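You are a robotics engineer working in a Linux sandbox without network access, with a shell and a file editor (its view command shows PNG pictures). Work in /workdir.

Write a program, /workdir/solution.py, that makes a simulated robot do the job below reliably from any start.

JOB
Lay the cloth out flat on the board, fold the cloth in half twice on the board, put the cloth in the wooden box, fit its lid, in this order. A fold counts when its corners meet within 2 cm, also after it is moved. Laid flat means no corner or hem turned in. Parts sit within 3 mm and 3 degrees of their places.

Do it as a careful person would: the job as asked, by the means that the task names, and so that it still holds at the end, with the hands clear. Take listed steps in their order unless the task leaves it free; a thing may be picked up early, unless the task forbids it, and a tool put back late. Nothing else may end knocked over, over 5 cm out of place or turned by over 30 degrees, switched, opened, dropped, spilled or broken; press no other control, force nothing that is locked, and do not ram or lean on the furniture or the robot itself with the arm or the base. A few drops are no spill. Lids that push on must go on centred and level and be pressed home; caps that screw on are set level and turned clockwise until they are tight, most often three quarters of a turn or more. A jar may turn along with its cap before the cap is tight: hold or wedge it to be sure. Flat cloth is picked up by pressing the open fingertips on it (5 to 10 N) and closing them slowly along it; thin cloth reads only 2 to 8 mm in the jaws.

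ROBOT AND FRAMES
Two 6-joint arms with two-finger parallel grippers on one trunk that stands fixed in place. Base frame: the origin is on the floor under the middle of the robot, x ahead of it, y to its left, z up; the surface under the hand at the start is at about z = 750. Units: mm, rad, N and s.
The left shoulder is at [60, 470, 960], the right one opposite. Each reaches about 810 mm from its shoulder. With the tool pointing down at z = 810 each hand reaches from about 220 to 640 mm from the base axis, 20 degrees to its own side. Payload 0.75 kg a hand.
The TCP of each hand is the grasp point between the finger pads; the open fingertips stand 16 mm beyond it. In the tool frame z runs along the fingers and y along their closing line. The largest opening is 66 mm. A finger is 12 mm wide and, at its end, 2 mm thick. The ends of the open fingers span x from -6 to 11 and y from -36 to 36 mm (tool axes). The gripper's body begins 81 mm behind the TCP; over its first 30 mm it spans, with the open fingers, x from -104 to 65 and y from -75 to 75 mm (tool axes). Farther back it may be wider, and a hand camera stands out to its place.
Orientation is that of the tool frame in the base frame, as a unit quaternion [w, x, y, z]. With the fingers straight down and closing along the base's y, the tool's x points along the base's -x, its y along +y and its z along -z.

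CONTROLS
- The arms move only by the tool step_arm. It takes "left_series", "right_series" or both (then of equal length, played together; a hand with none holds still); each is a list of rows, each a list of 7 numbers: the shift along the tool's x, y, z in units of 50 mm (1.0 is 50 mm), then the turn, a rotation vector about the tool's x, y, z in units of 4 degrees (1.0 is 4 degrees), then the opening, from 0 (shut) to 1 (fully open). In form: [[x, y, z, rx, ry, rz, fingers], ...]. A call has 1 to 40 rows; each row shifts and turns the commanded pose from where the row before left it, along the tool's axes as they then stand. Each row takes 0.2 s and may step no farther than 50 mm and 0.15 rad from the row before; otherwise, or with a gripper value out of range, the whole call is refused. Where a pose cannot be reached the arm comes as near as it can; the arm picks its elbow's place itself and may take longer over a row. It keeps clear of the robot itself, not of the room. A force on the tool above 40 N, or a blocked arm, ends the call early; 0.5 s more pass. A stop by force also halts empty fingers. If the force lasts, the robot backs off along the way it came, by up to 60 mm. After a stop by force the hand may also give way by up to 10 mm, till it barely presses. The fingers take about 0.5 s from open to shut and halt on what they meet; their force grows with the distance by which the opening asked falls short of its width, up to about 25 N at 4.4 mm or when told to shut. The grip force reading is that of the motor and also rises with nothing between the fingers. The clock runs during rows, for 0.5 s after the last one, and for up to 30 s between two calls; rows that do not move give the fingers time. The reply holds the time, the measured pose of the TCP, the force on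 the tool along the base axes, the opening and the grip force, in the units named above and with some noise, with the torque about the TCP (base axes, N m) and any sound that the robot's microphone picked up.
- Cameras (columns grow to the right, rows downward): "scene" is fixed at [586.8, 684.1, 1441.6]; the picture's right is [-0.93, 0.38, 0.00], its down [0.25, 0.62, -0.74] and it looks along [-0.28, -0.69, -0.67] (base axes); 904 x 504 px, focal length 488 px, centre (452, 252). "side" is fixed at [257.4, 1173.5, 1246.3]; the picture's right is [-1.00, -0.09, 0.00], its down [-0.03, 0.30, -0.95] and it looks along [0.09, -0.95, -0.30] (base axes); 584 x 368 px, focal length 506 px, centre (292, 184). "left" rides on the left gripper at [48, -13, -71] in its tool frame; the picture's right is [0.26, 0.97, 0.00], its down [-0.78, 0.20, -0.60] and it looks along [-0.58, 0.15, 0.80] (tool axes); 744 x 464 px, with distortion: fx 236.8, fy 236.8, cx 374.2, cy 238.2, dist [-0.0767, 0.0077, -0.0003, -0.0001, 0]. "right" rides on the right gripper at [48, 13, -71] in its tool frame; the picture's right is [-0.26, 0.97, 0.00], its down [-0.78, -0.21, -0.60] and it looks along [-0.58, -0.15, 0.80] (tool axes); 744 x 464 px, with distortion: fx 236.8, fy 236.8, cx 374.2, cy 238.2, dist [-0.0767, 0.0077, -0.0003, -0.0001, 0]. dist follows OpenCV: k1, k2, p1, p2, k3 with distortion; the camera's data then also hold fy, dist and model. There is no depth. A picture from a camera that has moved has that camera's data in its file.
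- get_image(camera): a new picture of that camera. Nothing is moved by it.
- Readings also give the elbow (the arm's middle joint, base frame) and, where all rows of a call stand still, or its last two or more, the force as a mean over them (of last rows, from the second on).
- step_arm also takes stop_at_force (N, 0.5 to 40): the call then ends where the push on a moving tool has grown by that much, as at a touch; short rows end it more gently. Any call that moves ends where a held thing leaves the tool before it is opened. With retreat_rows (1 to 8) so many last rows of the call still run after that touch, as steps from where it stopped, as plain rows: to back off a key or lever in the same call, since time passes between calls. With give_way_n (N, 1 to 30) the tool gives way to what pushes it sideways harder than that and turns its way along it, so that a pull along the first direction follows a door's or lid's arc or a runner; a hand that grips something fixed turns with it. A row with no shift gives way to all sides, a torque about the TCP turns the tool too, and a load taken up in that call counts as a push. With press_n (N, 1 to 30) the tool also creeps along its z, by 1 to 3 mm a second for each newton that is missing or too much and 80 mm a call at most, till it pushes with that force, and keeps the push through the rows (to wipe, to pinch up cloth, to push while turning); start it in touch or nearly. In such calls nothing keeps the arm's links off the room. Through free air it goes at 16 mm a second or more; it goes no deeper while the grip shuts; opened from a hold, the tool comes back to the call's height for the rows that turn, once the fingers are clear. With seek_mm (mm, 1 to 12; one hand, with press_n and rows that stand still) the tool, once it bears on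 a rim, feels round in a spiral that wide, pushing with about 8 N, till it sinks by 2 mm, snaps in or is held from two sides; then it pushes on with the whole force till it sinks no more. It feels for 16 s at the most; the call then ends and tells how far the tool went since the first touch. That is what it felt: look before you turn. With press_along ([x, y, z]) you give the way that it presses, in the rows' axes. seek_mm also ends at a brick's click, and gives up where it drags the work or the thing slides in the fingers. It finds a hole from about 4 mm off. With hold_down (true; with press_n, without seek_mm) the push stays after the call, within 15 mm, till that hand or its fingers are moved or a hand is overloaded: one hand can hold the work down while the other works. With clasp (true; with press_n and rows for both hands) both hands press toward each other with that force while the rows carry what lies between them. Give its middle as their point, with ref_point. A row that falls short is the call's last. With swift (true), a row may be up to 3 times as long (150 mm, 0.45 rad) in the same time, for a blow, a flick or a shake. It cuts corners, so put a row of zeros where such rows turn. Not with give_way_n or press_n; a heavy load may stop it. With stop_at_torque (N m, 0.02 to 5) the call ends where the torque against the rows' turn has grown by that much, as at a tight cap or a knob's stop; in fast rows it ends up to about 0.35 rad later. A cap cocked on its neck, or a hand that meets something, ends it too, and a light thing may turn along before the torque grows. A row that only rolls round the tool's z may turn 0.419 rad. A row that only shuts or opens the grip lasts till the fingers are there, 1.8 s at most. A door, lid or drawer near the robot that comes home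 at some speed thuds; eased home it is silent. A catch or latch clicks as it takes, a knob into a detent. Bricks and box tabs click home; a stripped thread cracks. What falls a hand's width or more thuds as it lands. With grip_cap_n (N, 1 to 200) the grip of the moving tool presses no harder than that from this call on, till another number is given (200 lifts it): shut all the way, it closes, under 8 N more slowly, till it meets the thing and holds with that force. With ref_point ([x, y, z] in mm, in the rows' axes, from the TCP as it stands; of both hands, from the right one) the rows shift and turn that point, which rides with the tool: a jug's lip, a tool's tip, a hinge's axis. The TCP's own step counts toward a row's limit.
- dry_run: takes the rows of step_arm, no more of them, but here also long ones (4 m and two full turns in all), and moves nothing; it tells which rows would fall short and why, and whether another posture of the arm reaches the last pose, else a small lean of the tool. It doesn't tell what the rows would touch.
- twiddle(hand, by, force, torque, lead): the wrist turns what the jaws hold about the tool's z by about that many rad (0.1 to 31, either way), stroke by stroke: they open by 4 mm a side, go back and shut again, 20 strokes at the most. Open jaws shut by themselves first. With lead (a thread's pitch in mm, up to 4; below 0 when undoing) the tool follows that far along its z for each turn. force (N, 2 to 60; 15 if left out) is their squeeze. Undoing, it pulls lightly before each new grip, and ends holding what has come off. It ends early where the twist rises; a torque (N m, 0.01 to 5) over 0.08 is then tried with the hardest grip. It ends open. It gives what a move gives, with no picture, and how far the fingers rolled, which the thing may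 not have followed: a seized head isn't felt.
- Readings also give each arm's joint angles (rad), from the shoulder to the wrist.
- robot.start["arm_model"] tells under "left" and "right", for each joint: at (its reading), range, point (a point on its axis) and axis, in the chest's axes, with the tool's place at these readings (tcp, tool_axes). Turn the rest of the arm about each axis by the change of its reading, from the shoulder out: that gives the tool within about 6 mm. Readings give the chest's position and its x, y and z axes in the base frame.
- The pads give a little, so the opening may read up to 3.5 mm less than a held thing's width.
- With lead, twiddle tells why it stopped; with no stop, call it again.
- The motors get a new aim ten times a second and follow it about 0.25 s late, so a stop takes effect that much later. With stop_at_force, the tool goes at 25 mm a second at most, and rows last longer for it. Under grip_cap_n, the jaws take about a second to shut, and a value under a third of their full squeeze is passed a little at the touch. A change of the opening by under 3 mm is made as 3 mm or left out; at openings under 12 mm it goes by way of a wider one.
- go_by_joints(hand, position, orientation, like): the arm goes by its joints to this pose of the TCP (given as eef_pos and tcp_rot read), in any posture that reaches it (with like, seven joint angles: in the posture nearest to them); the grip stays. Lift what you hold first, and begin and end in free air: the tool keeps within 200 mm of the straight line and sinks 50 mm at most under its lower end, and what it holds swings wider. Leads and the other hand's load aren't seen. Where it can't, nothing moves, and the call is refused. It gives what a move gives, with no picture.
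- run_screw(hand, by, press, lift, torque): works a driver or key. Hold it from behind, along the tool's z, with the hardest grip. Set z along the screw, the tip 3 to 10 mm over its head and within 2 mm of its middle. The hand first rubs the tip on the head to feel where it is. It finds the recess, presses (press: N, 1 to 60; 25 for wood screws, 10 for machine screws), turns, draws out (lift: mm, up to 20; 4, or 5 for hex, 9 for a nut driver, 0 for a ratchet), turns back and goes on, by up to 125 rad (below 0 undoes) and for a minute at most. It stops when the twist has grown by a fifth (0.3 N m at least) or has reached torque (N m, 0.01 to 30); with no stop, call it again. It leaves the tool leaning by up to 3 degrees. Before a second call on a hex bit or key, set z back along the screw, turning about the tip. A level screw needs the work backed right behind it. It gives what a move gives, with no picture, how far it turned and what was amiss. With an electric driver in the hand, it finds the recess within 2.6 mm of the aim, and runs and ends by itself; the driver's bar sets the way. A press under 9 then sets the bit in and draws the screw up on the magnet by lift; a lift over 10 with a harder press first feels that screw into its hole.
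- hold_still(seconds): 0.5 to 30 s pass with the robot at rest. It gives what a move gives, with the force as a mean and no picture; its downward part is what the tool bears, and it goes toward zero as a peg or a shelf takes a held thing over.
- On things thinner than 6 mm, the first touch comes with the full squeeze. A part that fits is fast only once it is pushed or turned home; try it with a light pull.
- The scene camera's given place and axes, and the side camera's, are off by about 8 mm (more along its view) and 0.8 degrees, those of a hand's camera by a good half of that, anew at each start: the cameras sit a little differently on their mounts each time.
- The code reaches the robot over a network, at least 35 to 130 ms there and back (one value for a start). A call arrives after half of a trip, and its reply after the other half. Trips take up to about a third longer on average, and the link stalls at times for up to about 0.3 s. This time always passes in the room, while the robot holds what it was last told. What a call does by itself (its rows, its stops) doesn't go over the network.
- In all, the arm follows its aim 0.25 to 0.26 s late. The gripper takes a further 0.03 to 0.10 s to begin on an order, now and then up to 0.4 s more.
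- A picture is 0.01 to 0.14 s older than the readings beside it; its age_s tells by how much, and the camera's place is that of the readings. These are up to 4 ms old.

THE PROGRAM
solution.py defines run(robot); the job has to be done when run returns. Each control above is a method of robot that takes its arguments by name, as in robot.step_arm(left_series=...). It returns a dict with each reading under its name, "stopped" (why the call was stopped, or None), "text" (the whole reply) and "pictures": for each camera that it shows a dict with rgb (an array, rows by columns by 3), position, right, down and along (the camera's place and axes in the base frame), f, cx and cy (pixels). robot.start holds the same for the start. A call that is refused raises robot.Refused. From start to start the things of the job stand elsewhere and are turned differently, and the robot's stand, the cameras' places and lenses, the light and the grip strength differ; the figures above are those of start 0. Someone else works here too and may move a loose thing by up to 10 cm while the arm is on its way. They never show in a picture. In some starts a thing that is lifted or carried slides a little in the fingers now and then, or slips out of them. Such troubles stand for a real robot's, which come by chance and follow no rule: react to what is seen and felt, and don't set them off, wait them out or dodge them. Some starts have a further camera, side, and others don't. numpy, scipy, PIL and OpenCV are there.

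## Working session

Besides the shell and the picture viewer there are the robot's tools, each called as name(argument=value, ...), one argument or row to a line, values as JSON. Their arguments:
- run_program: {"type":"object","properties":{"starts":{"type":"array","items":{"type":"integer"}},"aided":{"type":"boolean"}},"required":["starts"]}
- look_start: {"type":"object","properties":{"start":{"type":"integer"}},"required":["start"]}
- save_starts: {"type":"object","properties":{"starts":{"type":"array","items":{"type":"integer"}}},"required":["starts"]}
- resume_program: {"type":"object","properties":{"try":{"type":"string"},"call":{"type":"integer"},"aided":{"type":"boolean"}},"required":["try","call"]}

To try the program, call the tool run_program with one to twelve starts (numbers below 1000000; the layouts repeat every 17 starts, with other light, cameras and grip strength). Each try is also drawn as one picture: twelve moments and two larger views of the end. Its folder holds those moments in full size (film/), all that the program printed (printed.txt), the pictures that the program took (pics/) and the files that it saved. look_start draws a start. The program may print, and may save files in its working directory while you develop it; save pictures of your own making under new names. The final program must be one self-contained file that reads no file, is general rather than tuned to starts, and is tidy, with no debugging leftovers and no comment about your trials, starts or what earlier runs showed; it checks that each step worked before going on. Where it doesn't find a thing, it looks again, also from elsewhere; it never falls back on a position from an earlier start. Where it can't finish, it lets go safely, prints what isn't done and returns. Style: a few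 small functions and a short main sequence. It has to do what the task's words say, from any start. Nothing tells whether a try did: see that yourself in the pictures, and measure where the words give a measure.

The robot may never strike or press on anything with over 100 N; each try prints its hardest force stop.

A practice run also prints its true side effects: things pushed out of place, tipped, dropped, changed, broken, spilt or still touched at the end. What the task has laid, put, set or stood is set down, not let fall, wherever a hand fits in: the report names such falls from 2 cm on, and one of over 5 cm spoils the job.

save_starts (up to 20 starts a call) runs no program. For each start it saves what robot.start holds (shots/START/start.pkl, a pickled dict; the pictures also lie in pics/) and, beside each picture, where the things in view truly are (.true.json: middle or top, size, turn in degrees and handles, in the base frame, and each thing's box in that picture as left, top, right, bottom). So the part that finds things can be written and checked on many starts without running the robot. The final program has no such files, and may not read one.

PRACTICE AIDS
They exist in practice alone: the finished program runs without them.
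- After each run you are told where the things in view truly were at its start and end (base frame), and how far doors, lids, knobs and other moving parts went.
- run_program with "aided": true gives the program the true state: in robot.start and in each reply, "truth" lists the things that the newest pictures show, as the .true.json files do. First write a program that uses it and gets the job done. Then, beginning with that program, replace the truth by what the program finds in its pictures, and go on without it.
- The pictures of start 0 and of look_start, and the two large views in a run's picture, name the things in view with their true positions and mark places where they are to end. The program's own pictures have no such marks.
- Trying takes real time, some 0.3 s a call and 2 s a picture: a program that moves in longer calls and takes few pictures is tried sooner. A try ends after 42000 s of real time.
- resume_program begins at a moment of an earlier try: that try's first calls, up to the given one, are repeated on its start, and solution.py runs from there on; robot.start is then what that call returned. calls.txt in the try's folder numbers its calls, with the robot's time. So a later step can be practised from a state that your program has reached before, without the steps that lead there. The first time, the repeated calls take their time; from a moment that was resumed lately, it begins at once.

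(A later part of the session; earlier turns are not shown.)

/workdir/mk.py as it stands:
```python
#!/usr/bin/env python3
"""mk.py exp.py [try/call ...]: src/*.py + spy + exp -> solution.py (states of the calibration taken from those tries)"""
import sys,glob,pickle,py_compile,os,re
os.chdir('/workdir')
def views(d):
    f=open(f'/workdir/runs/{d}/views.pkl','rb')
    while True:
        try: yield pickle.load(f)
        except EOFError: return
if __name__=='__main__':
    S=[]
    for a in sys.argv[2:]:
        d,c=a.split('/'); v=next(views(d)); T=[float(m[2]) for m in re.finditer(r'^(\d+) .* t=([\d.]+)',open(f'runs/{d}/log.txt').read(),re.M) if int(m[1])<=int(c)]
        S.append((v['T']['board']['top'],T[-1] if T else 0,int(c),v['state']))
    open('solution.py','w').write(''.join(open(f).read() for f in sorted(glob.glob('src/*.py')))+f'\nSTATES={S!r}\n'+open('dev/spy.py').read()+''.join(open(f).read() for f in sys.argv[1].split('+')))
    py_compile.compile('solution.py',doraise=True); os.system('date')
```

```bash
cd /workdir && cat src/a_head.py src/b_arm.py; cat py pt lg | head -80
```

```text
"""Spread a cloth on the board, fold it twice, put it in the wooden box and fit the lid.

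Lengths are in mm and angles in rad, in the base frame. A hand's pose is the point between
its fingertips and the tool's rotation matrix.
"""
from collections import namedtuple
from contextlib import contextmanager, suppress
from itertools import combinations, permutations, product, zip_longest

import cv2
import numpy as np
from scipy import ndimage
from scipy.optimize import least_squares
from scipy.spatial.transform import Rotation
from scipy.special import expit

BOARD, BOARD_HEIGHT = 420.0, 6.0
CLOTH, CHECK, MARGIN, NEARLY_OPEN = 315.0, 33.4, 23.0, .78
BOX, BOX_HEIGHT, BOX_DEPTH = 216.0, 45.0, 39.0
LID_HEIGHT, LID_PLATE, KNOB = 14.0, 7.0, 28.0
UPPER_ARM, FOREARM, HAND, FINGER = np.array([59.55, 0.0, 300.0]), 300.0, 215.7, 16.0
PLATE_FRONT = 158.0
X, Y, UP = np.eye(3)
DEG, QUARTER = np.pi / 180, np.pi / 2

Square = namedtuple("Square", "centre yaw")
Corner = namedtuple("Corner", "place inward merit broad", defaults=(True,))
Step = namedtuple("Step", "tip rot opening", defaults=(None, None, None))


class Trouble(Exception):
    """A step could not be done as planned."""


# ---------------------------------------------------------------- geometry

def turn(vector):
    return cv2.Rodrigues(np.asarray(vector, float))[0]


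def turn_between(first, second):
    return Rotation.from_matrix(first.T @ second).as_rotvec()


def length(vectors):
    return np.linalg.norm(vectors, axis=-1)


def mix(first, second, share):
    return first + (second - first) * share


def heading(angle):
    return np.array([np.cos(angle), np.sin(angle), 0.0])


def bearing(vector):
    return np.arctan2(vector[1], vector[0])


def wrap(angle, period=2 * np.pi):
    return (angle + period / 2) % period - period / 2


def place_on(square, ahead, left, up=0.0):
    """A point given from the middle of a square, along its sides."""
    return square.centre + turn(UP * square.yaw) @ np.array([ahead, left, up], float)


def within(square, points):
    """Points as seen from the middle of a square: ahead, left and up."""
    return (points - square.centre) @ turn(UP * square.yaw)


def off_centre(square, points):
    """How far points lie from the middle of a square, along whichever of its sides that is farther."""
    return abs(within(square, points))[..., :2].max(-1)


def shifted(steps, shift):
    return {arm: Step(step.tip + shift, step.rot) for arm, step in steps.items()}


def pointing(yaw, lean=0.0):
    """Fingers down with the camera facing yaw, and the fingertips leant that way."""
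    return turn(UP * yaw) @ turn(-Y * lean) @ np.diag([-1.0, 1.0, -1.0])


# ---------------------------------------------------------------- arms

class Arm:
    """Kinematics of one arm, with the errors of its joints, its foot and its camera."""

    SPREAD = np.r_[np.array([1, .5, .5, 3, 3, 4]) * DEG, 6, 4, 3, 6, 6, 6, [.5 * DEG] * 3, .01, 2, 2]
    BODY = np.array([(x, y * side, z) for side in (1, -1) for x, y, z in (
        (0, 40, 0), (0, 68, -80), (-30, 76, -97), (30, 76, -97), (-104, 25, -100), (68, 25, -90))])

    def __init__(self, name, reading):
        self.name, self.side = name, 1 if name == "left" else -1
        self.shoulder = np.array([60.0, 470.0 * self.side, 960.0])
        self.error = np.zeros(len(self.SPREAD))
        self.read(reading)
        self.aim, self.opening = None, 1.0
        self.goal = Step(*self.pose())
        picture = reading["pictures"][name]
        self.mount = (self.goal.rot.T @ (picture["position"] - self.goal.tip),
                      self.goal.rot.T @ camera_axes(picture))

    def read(self, reading):
        self.joints = np.delete(reading[self.name + "_joint angles"], 2)
        self.joints[[0, 3, 5]] *= -self.side
        self.planned = self.joints
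        self.width = reading[self.name + "_width"]
        self.squeeze = reading[self.name + "_grasp_force"]

    @property
    def holding(self):
        return self.opening == 0 and self.width > .7

    def forward(self, q):
        upper = turn(UP * q[0]) @ turn(Y * q[1])
        fore = upper @ turn(Y * (q[2] - QUARTER))
        rot = fore @ turn(X * q[3]) @ turn(Y * q[4]) @ turn(X * q[5]) @ turn(Y * QUARTER)
        return self.shoulder + upper @ UPPER_ARM + fore[:, 0] * FOREARM + rot[:, 2] * HAND, rot

    def pose(self, joints=None):
        """The true pose at these joint readings."""
        tip, rot = self.forward((self.joints if joints is None else joints) + self.error[:6])
        return tip + self.error[6:9], rot

    def solve(self, tip, rot):
        """The joint readings at a true pose; NaN where it is too far."""
        wrist = tip - self.error[6:9] - rot[:, 2] * HAND - self.shoulder
        out, far, upper = length(wrist[:2]), length(wrist), length(UPPER_ARM)
        if far > upper + FOREARM:
            return np.full(6, np.nan)
        lean = np.arctan2(out, wrist[2])
        lean -= np.arccos((upper ** 2 + far ** 2 - FOREARM ** 2) / (2 * upper * far))
        dip = np.arctan2(upper * np.cos(lean) - wrist[2], out - upper * np.sin(lean))
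        lean -= np.arctan2(UPPER_ARM[0], UPPER_ARM[2])
        m = (turn(UP * bearing(wrist)) @ turn(Y * dip)).T @ rot @ turn(-Y * QUARTER)
        return np.array([bearing(wrist), lean, dip - lean + QUARTER, np.arctan2(m[1, 0], -m[2, 0]),
                         np.arccos(m[0, 0]), np.arctan2(m[0, 1], m[0, 2])]) - self.error[:6]

    def reaches(self, tip, rot):
        """Whether the joints allow a pose and the hand keeps off the robot's base plate."""
        q = self.solve(tip, rot)
        body = tip + self.BODY @ rot.T
        over_plate = (body[:, 0] < PLATE_FRONT + 20) & (abs(body[:, 1]) < 660) & (body[:, 2] < 852)
        return bool(-.65 < q[1] < 1.19 and .55 < q[2] < 2.9 and abs(q[3]) < 2.9 and .25 < q[4] < 2.12
                    and abs(q[5]) < 2.95 and not over_plate.any())

    def step_to(self, tip, rot, opening=None, back=0.0):
        """A step to this pose, or back from it along the fingers, which lean as far as the arm's reach asks."""
        axis = heading(bearing(tip - self.shoulder) - QUARTER)
        for angle in sorted(np.arange(-30, 76, 3) * DEG, key=abs):
            leant = turn(axis * angle) @ rot
            if self.reaches(tip - leant[:, 2] * back, leant):
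                return Step(tip - leant[:, 2] * back, leant, opening)
        raise Trouble(f"the {self.name} hand does not reach {np.round(tip)}")

    def level_step(self, tip, yaw, opening, slack=0, least=0):
        """A step to tip with both fingertips level, facing within slack degrees of yaw; or None."""
        leans = range(least or -36, 46, 3)
        for lean, off in sorted(product(leans, range(-slack, slack + 1, 10)),
                                key=lambda choice: abs(choice[0] - 5) + abs(choice[1])):
            rot = pointing(yaw + off * DEG, lean * DEG)
            if all(self.reaches(tip + UP * up, rot) for up in (-8, 60)):
                return Step(tip, rot, opening)
        return None

    @staticmethod
    def lag(joints, motion):
        """How far friction and weight keep the joints behind their aim in a motion."""
        forward = np.array([.15, -.1 - .5 * joints[1], .13, .2, .13, .2])
        backward = -np.array([.15, 1.34 + 1.3 * joints[1], .9, .2, .35, .2])
        return mix(backward, forward, np.clip(.5 + motion / (.3 * DEG), 0, 1)) * DEG

    def rows(self, aims):
        """The rows of step_arm that lead through these joint angles."""
        poses = [self.forward(aim) for aim in aims]
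        return np.array([[*(b - a - (b_rot - a_rot)[:, 2] * FINGER) @ a_rot / 50,
                          *turn_between(a_rot, b_rot) / (4 * DEG), self.opening]
                         for (a, a_rot), (b, b_rot) in zip(poses, poses[1:])])

    def rows_needed(self, step, speed):
        if step.tip is None:
            return 1
        rows = self.rows(np.linspace(self.planned, self.solve(step.tip, step.rot), 7))
        return int(6 * max(length(rows[:, :3]).max() * 250 / speed, length(rows[:, 3:6]).max() / 1.9) + 1.6)

    def rows_to(self, step, count):
        """Make a step the new goal. Gives its rows, which take up the lag as early as they can."""
        opening, aims = self.opening, [self.aim] * (count + 1)
        self.opening = opening if step.opening is None else step.opening
        if step.tip is not None:
            start, self.planned, self.goal = self.planned, self.solve(step.tip, step.rot), step
            lags = self.aim - start, self.lag(self.planned, self.planned - start)
            for ramp in range(1, count + 1):
                aims = np.linspace(start, self.planned, count + 1)
                aims += mix(*lags, np.minimum(np.arange(count + 1) / ramp, 1)[:, None])
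                if (length(self.rows(aims)[:, :6].reshape(-1, 2, 3)) < (1, 2.14)).all():
                    break
        self.aim, rows = aims[-1], self.rows(aims)
        rows[:, 6] = np.linspace(opening, self.opening, count + 1)[1:]
        return rows.tolist()

    def view(self, picture, joints=None):
        """A picture of this hand's camera, placed where the camera truly is."""
        tip, rot = self.pose(joints)
        place, axes = self.mount
        place = place + self.error[9:12]
        edges = [np.cross(Y, 12 * X - place)]
        edges += [np.cross([24, 0, 60], [8, 29 * side, 0] - place) * side for side in (1, -1)]
        return View(picture, tip + rot @ place, rot @ turn(self.error[12:15]) @ axes, self.error[15:],
                    rot @ np.transpose(edges))


#!/bin/bash
cd /workdir; ./pz "$@" | sed -E 's/!the_fingers_did_not_catch_the_cloth/!nc/g; s/ !going_on_from_the_pose_as_read:_it_found//g; s/\| Traceback most recent call last: //; s/!a_hand_lost_its_hold/!lost/g; s/\| held ([-0-9]+ [-0-9]+) \[[^|!]*/h \1 /g; s/\| lower \[[^]]*\] ?//g; s/!a_hand_does_not_reach_the_place_that_it_/!reach/g; s/!the_corners_of_the_fold_do_not_meet/!MEET/g; s/!the_(left|right)_hand_/!\1_/g; s/OFF \[([0-9]+ ){5}([0-9]+)\]/OFF \2/g; s/\| in box [0-9.]+ ([0-9]+) \[[^]]*\]/box \1/g; s/ ([A-Za-z]{2}) ([0-9]+)/ \1\2/g'
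#!/bin/bash
# pt: printed + picture list of the newest try
d=$(ls -d runs/${1:-*}* | tail -1); grep -v '^ *$' $d/printed.txt | sed -e 's/array//g' -e 's/ real=[0-9]*//' -e 's/ t=[0-9.]*//' -e 's/\.\([],]\)/\1/g' -e 's/[()]//g' -e 's/, */,/g' -e 's/  */ /g'| grep -E "${2:-.}" | cut -c1-220; grep ' pic ' $d/log.txt | awk '{printf "%s%s ",substr($3,1,1),$1}'; date
#!/bin/bash
# lg dir from to [c]: compact log
awk -v a=$2 -v b=$3 '/^[0-9]/{n=$1} n>=a&&n<=b' runs/$1/log.txt | ( [ -z "$4" ] && grep -v '^ *cloth' || cat ) | sed -e 's/  */ /g' -e 's/lag=\[[^]]*\] //' -e 's/\[ /[/g'
```

```bash
cd /workdir && for s in 61 63 64 65 67 74; do echo == $s; grep -E 'held|gripped|tent|badly|missed|see its' runs/122_start$s/printed.txt | sed -e 's/array//g' -e 's/ real=[0-9]*//' -e 's/ t=[0-9.]*//' -e 's/\.\([],]\)/\1/g' -e 's/[()]//g' -e 's/, */,/g' -e 's/  */ /g' | cut -c1-130; done; grep -n "def in_hand" -A14 dev/*.py mk.py | head -40
```

```text
== 61
#473 tent 0 [[255,146,746],[334,-154,746],[604,-112,747],[557,196,762]] open=0.94 top=763.0
#483 gripped 2.0 9.7 [[21,-9,-23]] [[255,145,746],[348,-133,771],[581,-122,747],[558,189,762]] open=0.85 top=791.0
#505 gripped 1.7 10.0 [[22,-2,-4]] [[264,157,766],[305,-112,778],[599,-116,747],[557,187,762]] open=0.89 top=787.0
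#506 held 22 -2 [[22,-2,-4]] [[264,157,766],[305,-112,778],[599,-116,747],[557,187,762]] open=0.89 top=787.0
#507 held 39 -67 [[23,-2,-26]] [[264,157,766],[305,-112,778],[599,-116,747],[557,187,762]] open=0.89 top=787.0
the right hand holds its corner badly
#539 tent 0 [[255,148,746],[327,-149,746],[599,-113,747],[556,194,762]] open=0.93 top=762.0
#549 gripped 2.0 9.4 [[24,-7,-16]] [[255,145,746],[341,-134,769],[578,-125,747],[557,186,762]] open=0.85 top=789.0
#563 gripped 0.0 0.1 [[22,8,13]] [[259,148,746],[305,-130,768],[593,-122,747],[557,182,762]] open=0.9 top=783.0
#610 gripped 1.7 9.6 [[22,-1,-7]] [[268,162,766],[298,-93,771],[589,-125,747],[557,182,762]] open=0.87 top=784.0
#611 held 22 -2 [[22,-1,-7]] [[268,162,766],[298,-93,771],[589,-125,747],[557,182,762]] open=0.87 top=784.0
#612 held 43 -73 [[25,-3,-14]] [[268,162,766],[298,-93,771],[589,-125,747],[557,182,762]] open=0.87 top=784.0
the right hand holds its corner badly
#744 tent 0 [[256,154,746],[322,-145,746],[595,-118,748],[559,192,762]] open=0.93 top=762.0
#754 gripped 1.7 10.1 [[21,-5,-23]] [[255,153,746],[336,-128,775],[574,-127,747],[560,184,762]] open=0.85 top=788.0
#768 gripped 0.0 17.6 [[19,15,4]] [[258,159,746],[299,-123,778],[590,-121,746],[559,183,762]] open=0.91 top=788.0
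#788 gripped 1.7 10.1 [[22,-2,-9]] [[263,160,769],[298,-109,778],[590,-121,747],[560,183,762]] open=0.91 top=788.0
#789 held 23 -2 [[22,-2,-9]] [[263,160,769],[298,-109,778],[590,-121,747],[560,183,762]] open=0.91 top=788.0
#790 held 39 -73 [[20,-1,-24]] [[263,160,769],[298,-109,778],[590,-121,747],[560,183,762]] open=0.91 top=788.0
the right hand holds its corner badly
#854 tent 0 [[319,-155,746],[585,-114,746],[574,200,746],[266,149,762]] open=0.94 top=762.0
#864 gripped 1.7 9.0 [[29,-15,-35]] [[345,-145,775],[560,-117,746],[574,194,746],[266,145,762]] open=0.86 top=792.0
#878 gripped 0.0 0.4 [[44,-3,4]] [[297,-136,782],[596,-104,746],[572,201,746],[266,149,760]] open=0.93 top=791.0
#924 gripped 2.0 9.5 [[19,-6,-21]] [[293,-96,775],[584,-111,746],[578,201,746],[276,168,780]] open=0.9 top=794.0
#925 held 22 -13 [[19,-6,-21]] [[293,-96,775],[584,-111,746],[578,201,746],[276,168,780]] open=0.9 top=794.0
#926 held 52 -67 [[35,-10,-32]] [[293,-96,775],[584,-111,746],[578,201,746],[276,168,780]] open=0.9 top=794.0
the right hand holds its corner badly
#959 tent 0 [[319,-154,746],[586,-112,746],[571,202,746],[262,150,759]] open=0.94 top=762.0
#969 gripped 2.0 9.3 [[32,-17,-29]] [[343,-145,770],[553,-118,746],[572,196,746],[262,147,759]] open=0.86 top=790.0
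#983 gripped 0.0 0.1 [[42,0,5]] [[299,-137,776],[571,-110,746],[571,198,746],[262,150,758]] open=0.9 top=789.0
#1028 gripped 2.0 8.9 [[18,-6,-20]] [[296,-96,775],[573,-110,746],[577,198,746],[272,168,778]] open=0.88 top=793.0
#1029 held 20 -12 [[18,-6,-20]] [[296,-96,775],[573,-110,746],[577,198,746],[272,168,778]] open=0.88 top=793.0
#1030 held 50 -67 [[32,-10,-31]] [[296,-96,775],[573,-110,746],[577,198,746],[272,168,778]] open=0.88 top=793.0
the right hand holds its corner badly
== 63
#203 tent 20 [[577,144,760],[265,97,753],[348,-207,757],[596,-165,753]] open=0.89 top=769.0
#213 gripped 1.8 10.4 [[16,-2,-49]] [[577,141,759],[266,92,753],[356,-192,801],[574,-172,753]] open=0.84 top=801.0
#235 gripped 1.9 10.7 [[20,-5,-5]] [[579,139,760],[272,114,775],[306,-161,798],[582,-169,753]] open=0.91 top=798.0
#236 held 23 -6 [[20,-5,-5]] [[579,139,760],[272,114,775],[306,-161,798],[582,-169,753]] open=0.91 top=798.0
#237 held 32 -27 [[21,-2,-48]] [[579,139,760],[272,114,775],[306,-161,798],[582,-169,753]] open=0.91 top=798.0
#638 tent 10 [[571,143,757],[260,100,753],[334,-206,757],[574,-172,758]] open=0.9 top=773.0
#648 gripped 1.8 9.3 [[21,1,-46]] [[571,137,757],[261,98,753],[342,-184,801],[547,-175,758]] open=0.83 top=804.0
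#679 gripped 1.6 12.0 [[12,-6,-4]] [[573,138,757],[275,114,775],[301,-153,797],[558,-174,757]] open=0.88 top=798.0
#680 held 23 -18 [[12,-6,-4]] [[573,138,757],[275,114,775],[301,-153,797],[558,-174,757]] open=0.88 top=798.0
#681 held 27 -24 [[21,0,-44]] [[573,138,757],[275,114,775],[301,-153,797],[558,-174,757]] open=0.88 top=798.0
#1118 tent 20 [[601,-171,759],[336,-192,769],[257,92,753],[563,137,753]] open=0.9 top=773.0
#1128 gripped 0.0 20.2 [[-3,-17,-21]] [[579,-184,761],[374,-179,772],[257,84,753],[567,125,753]] open=0.82 top=798.0
#1138 gripped 1.8 11.5 [[20,2,0]] [[573,-188,761],[345,-157,774],[257,84,753],[568,121,753]] open=0.8 top=794.0
#1160 gripped 0.0 20.8 [[18,13,8]] [[575,-187,760],[309,-123,770],[263,112,753],[568,121,753]] open=0.85 top=777.0
#1207 gripped 1.6 11.4 [[13,-6,-4]] [[573,-188,759],[306,-92,769],[277,114,776],[568,121,753]] open=0.83 top=776.0
#1208 held 20 -12 [[13,-6,-4]] [[573,-188,759],[306,-92,769],[277,114,776],[568,121,753]] open=0.83 top=776.0
#1209 held 8 -2 [[20,-2,1]] [[573,-188,759],[306,-92,769],[277,114,776],[568,121,753]] open=0.83 top=776.0
the right hand holds its corner badly
== 64
#363 tent 40 [[256,103,746],[288,-208,747],[547,-219,741],[567,94,741]] open=0.93 top=755.0
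#373 gripped 0.0 23.3 [[18,-39,-17]] [[256,104,746],[310,-201,741],[533,-224,741],[568,89,741]] open=0.88 top=778.0
#383 gripped 0.0 18.9 [[19,-37,-17]] [[256,104,746],[310,-201,741],[527,-228,741],[568,84,741]] open=0.87 top=777.0
#393 gripped 0.0 21.8 [[24,-36,-16]] [[256,105,746],[314,-199,741],[523,-232,741],[567,80,741]] open=0.86 top=777.0
the right hand missed its corner
#436 tent 30 [[252,111,746],[286,-201,747],[557,-205,745],[562,109,741]] open=0.93 top=756.0
#446 gripped 2.8 10.0 [[25,-28,0]] [[252,106,746],[309,-177,741],[541,-210,743],[564,103,741]] open=0.88 top=780.0
#456 gripped 2.8 10.5 [[27,-36,-10]] [[252,105,747],[313,-191,741],[534,-213,742],[564,99,741]] open=0.88 top=782.0
#466 gripped 2.8 10.6 [[29,-35,-9]] [[251,104,747],[314,-190,741],[532,-213,742],[564,99,741]] open=0.87 top=781.0
the right hand missed its corner
#518 tent 40 [[253,105,746],[293,-206,745],[549,-215,743],[563,99,741]] open=0.91 top=754.0
#528 gripped 2.8 10.2 [[26,-22,-11]] [[252,105,746],[309,-190,751],[543,-217,742],[564,96,741]] open=0.88 top=778.0
#538 gripped 2.0 9.3 [[15,-26,-1]] [[252,105,745],[319,-181,741],[537,-221,742],[564,92,741]] open=0.85 top=779.0
#561 gripped 1.6 9.6 [[23,-1,-8]] [[256,106,761],[276,-166,741],[540,-220,742],[564,92,741]] open=0.9 top=764.0
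#562 held 23 -2 [[23,-1,-8]] [[256,106,761],[276,-166,741],[540,-220,742],[564,92,741]] open=0.9 top=764.0
#563 held 23 -2 [[21,-22,-1]] [[256,106,761],[276,-166,741],[540,-220,742],[564,92,741]] open=0.9 top=764.0
the right hand holds its corner badly
#845 tent 30 [[563,-199,748],[553,109,756],[245,100,741],[312,-204,741]] open=0.89 top=761.0
#855 gripped 0.0 23.3 [[-28,-36,-10]] [[540,-210,748],[554,99,756],[247,88,741],[363,-182,741]] open=0.8 top=786.0
#865 gripped 0.0 23.8 [[-18,-32,-5]] [[536,-212,748],[554,97,756],[247,87,741],[354,-178,741]] open=0.79 top=787.0
#875 gripped 0.0 23.6 [[-9,-31,-6]] [[536,-212,748],[554,97,756],[247,87,741],[351,-180,741]] open=0.8 top=786.0
the right hand missed its corner
#1041 tent 40 [[561,115,749],[256,108,753],[287,-205,741],[555,-195,741]] open=0.93 top=759.0
#1051 gripped 1.6 9.9 [[24,7,-29]] [[562,113,749],[254,98,753],[303,-180,788],[539,-199,741]] open=0.86 top=788.0
#1100 gripped 2.0 9.2 [[21,-5,-8]] [[562,113,749],[261,104,765],[270,-147,780],[540,-198,741]] open=0.89 top=780.0
#1101 held 23 -7 [[21,-5,-8]] [[562,113,749],[261,104,765],[270,-147,780],[540,-198,741]] open=0.89 top=780.0
#1102 held -3 -26 [[16,3,-31]] [[562,113,749],[261,104,765],[270,-147,780],[540,-198,741]] open=0.89 top=780.0
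the right hand holds its corner badly
== 65
#189 tent 20 [[584,96,756],[545,-204,764],[275,-193,750],[273,120,757]] open=0.93 top=764.0
#199 gripped 1.7 10.7 [[40,0,-39]] [[584,90,755],[526,-208,764],[285,-182,794],[272,113,756]] open=0.87 top=794.0
#213 gripped 0.0 0.2 [[17,5,7]] [[584,90,755],[528,-209,764],[247,-172,787],[272,119,754]] open=0.92 top=788.0
#250 gripped 1.7 11.5 [[17,-10,-13]] [[585,89,756],[528,-209,764],[250,-141,790],[286,125,780]] open=0.91 top=790.0
#251 held 14 -15 [[17,-10,-13]] [[585,89,756],[528,-209,764],[250,-141,790],[286,125,780]] open=0.91 top=790.0
#252 held 57 -73 [[35,-2,-40]] [[585,89,756],[528,-209,764],[250,-141,790],[286,125,780]] open=0.91 top=790.0
the right hand holds its corner badly
#282 tent 20 [[582,96,756],[545,-205,763],[273,-193,750],[271,120,756]] open=0.93 top=764.0
#292 gripped 1.7 10.2 [[33,1,-36]] [[582,91,756],[534,-205,764],[288,-180,793],[271,112,756]] open=0.87 top=793.0
#306 gripped 0.0 0.2 [[17,5,10]] [[582,95,756],[548,-202,764],[253,-172,788],[271,115,754]] open=0.93 top=788.0
#351 gripped 1.7 11.4 [[16,-9,-9]] [[586,95,756],[536,-206,763],[254,-135,784],[282,123,777]] open=0.9 top=789.0
#352 held 9 -10 [[16,-9,-9]] [[586,95,756],[536,-206,763],[254,-135,784],[282,123,777]] open=0.9 top=789.0
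#353 held 41 -27 [[30,-4,-36]] [[586,95,756],[536,-206,763],[254,-135,784],[282,123,777]] open=0.9 top=789.0
#408 gripped 2.6 11.1 [[15,-1,-21],[15,0,-27]] [[296,137,777],[597,105,760],[598,105,762],[296,142,780]] open=0.49 top=784.0
#411 held 18 -24 [[15,-1,-21],[15,0,-27]] [[296,137,777],[597,105,760],[597,105,762],[296,142,780]] open=0.5 top=784.0
#482 gripped 4.1 11.0 [[23,4,-15],[14,1,-6],[13,2,-5],[20,0,-18]] [[404,120,783],[396,117,772],[395,116,772],[403,126,780]] open=0
#496 gripped 4.3 10.2 [[35,-3,-18],[26,-1,-11],[26,-1,-8],[39,0,-15]] [[399,16,1018],[402,17,1007],[402,19,1005],[403,21,1020]] op
== 67
#400 tent 0 [[566,222,743],[256,179,754],[327,-123,758],[561,-92,744]] open=0.89 top=760.0
#410 gripped 1.8 10.7 [[24,12,-47]] [[566,222,743],[257,175,754],[336,-105,803],[550,-90,744]] open=0.85 top=803.0
#432 gripped 0.0 0.2 [[-25,-19,48]] [[569,226,743],[316,144,747],[292,-76,797],[580,-83,744]] open=0.91 top=797.0
#459 gripped 1.9 10.6 [[-34,-3,18]] [[590,222,739],[336,181,751],[287,-22,799],[549,-87,744]] open=0.89 top=799.0
#460 held -7 -9 [[-34,-3,18]] [[590,222,739],[336,181,751],[287,-22,799],[549,-87,744]] open=0.89 top=799.0
the left hand holds its corner badly
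#822 tent 0 [[290,-110,743],[556,-80,757],[554,228,759],[246,202,744]] open=0.93 top=759.0
#832 gripped 1.9 10.4 [[36,-21,-29]] [[316,-107,762],[545,-84,755],[554,218,760],[246,197,744]] open=0.86 top=789.0
#855 gripped 1.9 10.4 [[22,-2,-9]] [[288,-96,759],[552,-81,756],[553,219,760],[252,195,767]] open=0.89 top=782.0
#856 held 21 -6 [[22,-2,-9]] [[288,-96,759],[552,-81,756],[553,219,760],[252,195,767]] open=0.89 top=782.0
#857 held 27 -21 [[22,-24,-30]] [[288,-96,759],[552,-81,756],[553,219,760],[252,195,767]] open=0.89 top=782.0
#910 gripped 2.5 8.3 [[15,-1,-31],[17,-3,-37]] [[570,220,750],[573,195,743],[272,216,778],[270,220,783]] open=0.48 top=783.0
#913 held 25 -30 [[15,-1,-31],[17,-2,-38]] [[570,220,750],[573,195,743],[272,216,778],[270,221,783]] open=0.49 top=783.0
#1115 tent 0 [[314,-121,743],[565,-78,757],[561,232,745],[249,186,744]] open=0.92 top=757.0
#1125 gripped 1.9 10.4 [[36,-2,-49]] [[324,-114,790],[535,-76,758],[561,231,745],[249,182,744]] open=0.86 top=793.0
#1147 gripped 1.9 10.2 [[19,-1,-11]] [[280,-81,793],[561,-79,758],[562,224,746],[256,197,767]] open=0.91 top=793.0
#1148 held 19 -6 [[19,-1,-11]] [[280,-81,793],[561,-79,758],[562,224,746],[256,197,767]] open=0.91 top=793.0
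#1149 held 45 -44 [[33,3,-51]] [[280,-81,793],[561,-79,758],[562,224,746],[256,197,767]] open=0.91 top=793.0
#1209 gripped 2.7 8.3 [[19,1,-26],[18,-2,-27]] [[569,204,759],[570,194,752],[267,214,772],[268,213,776]] open=0.49 top=776.0
#1212 held 26 -26 [[19,1,-26],[18,-3,-27]] [[568,204,759],[570,194,752],[267,214,772],[268,212,776]] open=0.49 top=776.0
#1286 gripped 4.5 10.5 [[16,0,-25],[18,0,-14],[25,6,-21],[22,0,-21]] [[390,222,780],[393,214,773],[397,214,784],[396,218,779]] ope
#1300 gripped 4.2 10.0 [[45,1,-19],[34,4,-23],[40,-2,-27],[40,0,-25]] [[390,28,1021],[393,19,1014],[386,19,1021],[388,21,1020]] op
== 74
#214 tent 40 [[578,-191,749],[299,-207,752],[247,104,751],[553,114,757]] open=0.95 top=762.0
#224 gripped 2.1 10.4 [[50,-14,-22]] [[560,-205,749],[301,-200,771],[247,105,751],[556,101,757]] open=0.91 top=787.0
#245 gripped 0.0 20.0 [[-7,20,-8]] [[558,-205,749],[255,-195,767],[249,112,751],[555,101,757]] open=0.97 top=781.0
#256 gripped 1.8 10.4 [[23,-6,-14]] [[558,-205,749],[255,-195,767],[252,101,777],[555,101,757]] open=0.96 top=781.0
#257 held 22 -11 [[23,-6,-14]] [[558,-205,749],[255,-195,767],[252,101,777],[555,101,757]] open=0.96 top=781.0
#258 held 50 -17 [[50,-10,-19]] [[558,-205,749],[255,-195,767],[252,101,777],[555,101,757]] open=0.96 top=781.0
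the right hand holds its corner badly
#387 tent 40 [[577,-194,751],[320,-211,753],[250,97,751],[556,111,758]] open=0.91 top=772.0
#397 gripped 2.1 10.2 [[21,6,-32]] [[569,-202,751],[329,-185,794],[249,86,751],[558,103,758]] open=0.85 top=797.0
#411 gripped 0.7 0.0 [[15,8,8]] [[578,-199,752],[291,-179,795],[251,92,751],[558,104,758]] open=0.91 top=795.0
#457 gripped 0.0 0.0 [[-28,26,0]] [[572,-202,751],[289,-151,793],[256,103,750],[558,104,758]] open=0.9 top=793.0
#500 gripped 0.2 0.0 [[-33,46,-15]] [[541,-207,751],[283,-102,793],[259,129,742],[562,101,758]] open=0.84 top=793.0
the left hand missed its corner
#721 tent 50 [[563,136,749],[585,-171,749],[326,-213,749],[267,89,759]] open=0.92 top=761.0
#731 gripped 1.8 9.6 [[21,1,-30]] [[563,137,749],[578,-175,749],[339,-190,786],[266,80,759]] open=0.86 top=786.0
#745 gripped 0.0 0.1 [[-22,-2,12]] [[563,137,749],[579,-175,749],[299,-183,792],[266,83,759]] open=0.89 top=792.0
#792 gripped 0.0 0.2 [[-39,26,-10]] [[572,139,749],[571,-174,749],[295,-132,788],[272,117,755]] open=0.89 top=788.0
the left hand does not see its corner
#965 tent 40 [[248,106,750],[560,127,749],[585,-185,749],[315,-199,758]] open=0.94 top=765.0
#975 gripped 2.1 10.2 [[25,13,-21]] [[246,101,751],[561,121,749],[573,-193,749],[320,-176,792]] open=0.9 top=792.0
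#989 gripped 1.8 10.9 [[19,-6,-8]] [[252,97,773],[560,120,749],[575,-192,749],[284,-166,794]] open=0.95 top=794.0
#990 held 14 -5 [[19,-6,-8]] [[252,97,773],[560,120,749],[575,-192,749],[284,-166,794]] open=0.95 top=794.0
#991 held 42 -62 [[22,15,-21]] [[252,97,773],[560,120,749],[575,-192,749],[284,-166,794]] open=0.95 top=794.0
the right hand holds its corner badly
#1095 tent 40 [[247,104,750],[560,133,750],[589,-181,749],[317,-201,757]] open=0.93 top=763.0
#1105 gripped 0.0 18.4 [[-1,-34,-24]] [[246,96,750],[562,125,749],[562,-192,749],[352,-196,757]] open=0.87 top=787.0
#1115 gripped 0.0 19.8 [[3,-33,-25]] [[246,96,750],[562,124,749],[563,-192,749],[352,-197,757]] open=0.87 top=789.0
#1125 gripped 0.0 19.3 [[10,-30,-22]] [[246,96,750],[562,124,749],[562,-193,749],[353,-195,757]] open=0.87 top=787.0
the right hand missed its corner
#1169 tent 40 [[245,104,749],[558,134,750],[584,-181,749],[317,-199,757]] open=0.94 top=764.0
#1179 gripped 2.8 10.6 [[28,-13,-8]] [[245,104,749],[561,124,749],[566,-192,749],[320,-178,763]] open=0.89 top=782.0
#1191 gripped 1.8 10.0 [[20,14,-12]] [[245,101,749],[561,119,749],[558,-197,749],[323,-162,786]] open=0.85 top=786.0
#1205 gripped 1.8 9.6 [[20,-6,-8]] [[251,97,772],[561,119,749],[558,-196,749],[289,-156,788]] open=0.89 top=788.0
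#1206 held 16 -6 [[20,-6,-8]] [[251,97,772],[561,119,749],[558,-196,749],[288,-156,787]] open=0.89 top=787.0
#1207 held 34 -67 [[21,13,-13]] [[251,97,772],[561,119,749],[558,-196,749],[288,-156,787]] open=0.89 top=787.0
the right hand holds its corner badly
dev/spy.py:54:    def in_hand(s,a):
dev/spy.py-55-        c=s.corners()+s.rig.board.centre-s.T['board']['top']; t,R=a.pose(); return ((c[length(c-t)<120]-t)@R).astype(int).tolist()
dev/spy.py-56-    def offsets(s):
dev/spy.py-57-        c=s.corners(); return 'OFF '+str(sorted(int(length(a-b)) for a,b in combinations(c,2) if length(a-b)<150))
dev/spy.py-58-    def both(s,tag,only=None):
dev/spy.py-59-        A=only or [a for a in s.rig.arms if a.pose()[0][1]<500]
dev/spy.py-60-        for a in A: s.rig.look(a)
dev/spy.py-61-        if only: return s.say(*tag)
dev/spy.py-62-        s.rig.scene(); s.say(tag,[(a.width,a.pose()[0].round()) for a in A])
dev/spy.py-63-    def inspect(s,cloth):
dev/spy.py-64-        rig=s.rig; mid,yaw,size=cloth.frame(rig.board.yaw); C=cloth.outer_corners(rig.board.yaw)
dev/spy.py-65-        def over(arm,p,face,H=230):
dev/spy.py-66-            rot=pointing(face,-4*DEG); return arm.step_to(p+UP*H-rot@arm.mount[0],rot,1.0)
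dev/spy.py-67-        def shots(P):
dev/spy.py-68-            rig.park([a for a in rig.arms if a not in P]); rig.move({a:[p,Step()] for a,p in P.items()}); [rig.look(a) for a in P]
```

```bash
cd /workdir && cat tmp/v8.py; ls runs/122_start61/pics | tr '\n' ' ' | tail -c 1500; grep ' pic ' runs/122_start61/log.txt | awk '{print $1,$3}' | grep -E '^(50[0-9]|61[0-9])' | tr '\n' ' '
```

```text
"""v8.py dir n1,n2.. [x0 y0 x1 y1] [k] [cols]"""
exec(open('/workdir/dev/off.py').read())
N=[int(x) for x in sys.argv[2].split(',')] if ',' in sys.argv[2] else range(*map(int,sys.argv[2].split('-')))
x0,y0,x1,y1=map(int,sys.argv[3:7]) if len(sys.argv)>6 else (0,0,744,464)
V=[v for v in mk.views(sys.argv[1]) if v['n'] in N]
def crop(v):
    if v['cam']!='scene': return bgr(pic_of(v)['rgb'][y0:y1,x0:x1])
    c=view_of(v).pixels(np.array(v['T']['cloth']['centre'])); return cv2.resize(bgr(cv2.getRectSubPix(pic_of(v)['rgb'],(int(260*(x1-x0)/(y1-y0)),260),tuple(c))),(x1-x0,y1-y0))
tiles([crop(v) for v in V],int(sys.argv[8]) if len(sys.argv)>8 else len(V),[f"{v['cam'][0]}{v['n']}" for v in V],float(sys.argv[7]) if len(sys.argv)>7 else 1)
749_right.json 749_right.png 757_left.json 757_left.png 758_right.json 758_right.png 766_left.json 766_left.png 767_right.json 767_right.png 777_left.json 777_left.png 778_right.json 778_right.png 786_left.json 786_left.png 787_right.json 787_right.png 795_left.json 795_left.png 796_right.json 796_right.png 811_right.json 811_right.png 814_right.json 814_right.png 820_left.json 820_left.png 824_left.json 824_left.png 828_left.json 828_left.png 831_left.json 831_left.png 841_left.json 841_left.png 845_left.json 845_left.png 849_left.json 849_left.png 850_right.json 850_right.png 851_left.json 851_left.png 854_left.json 854_left.png 855_right.json 855_right.png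 857_left.json 857_left.png 858_right.json 858_right.png 867_left.json 867_left.png 868_right.json 868_right.png 878_left.json 878_left.png 879_right.json 879_right.png 887_left.json 887_left.png 888_right.json 888_right.png 899_left.json 899_left.png 900_right.json 900_right.png 908_left.json 908_left.png 909_right.json 909_right.png 923_right.json 923_right.png 926_right.json 926_right.png 932_left.json 932_left.png 936_left.json 936_left.png 941_left.json 941_left.png 944_left.json 944_left.png 952_left.json 952_left.png 961_left.json 961_left.png 970_left.json 970_left.png 979_left.json 979_left.png 983_left.json 983_left.png 988_left.json 988_left.png 989_right.json 989_right.png 990_left.json 990_left.png 993_left.json 993_left.png 994_right.json 994_right.png 996_left.json 996_left.png 997_right.json 997_right.png 501 left 505 left 506 right 507 left 610 left 611 right 612 left 615 left 616 right 618 left 619 right 
```

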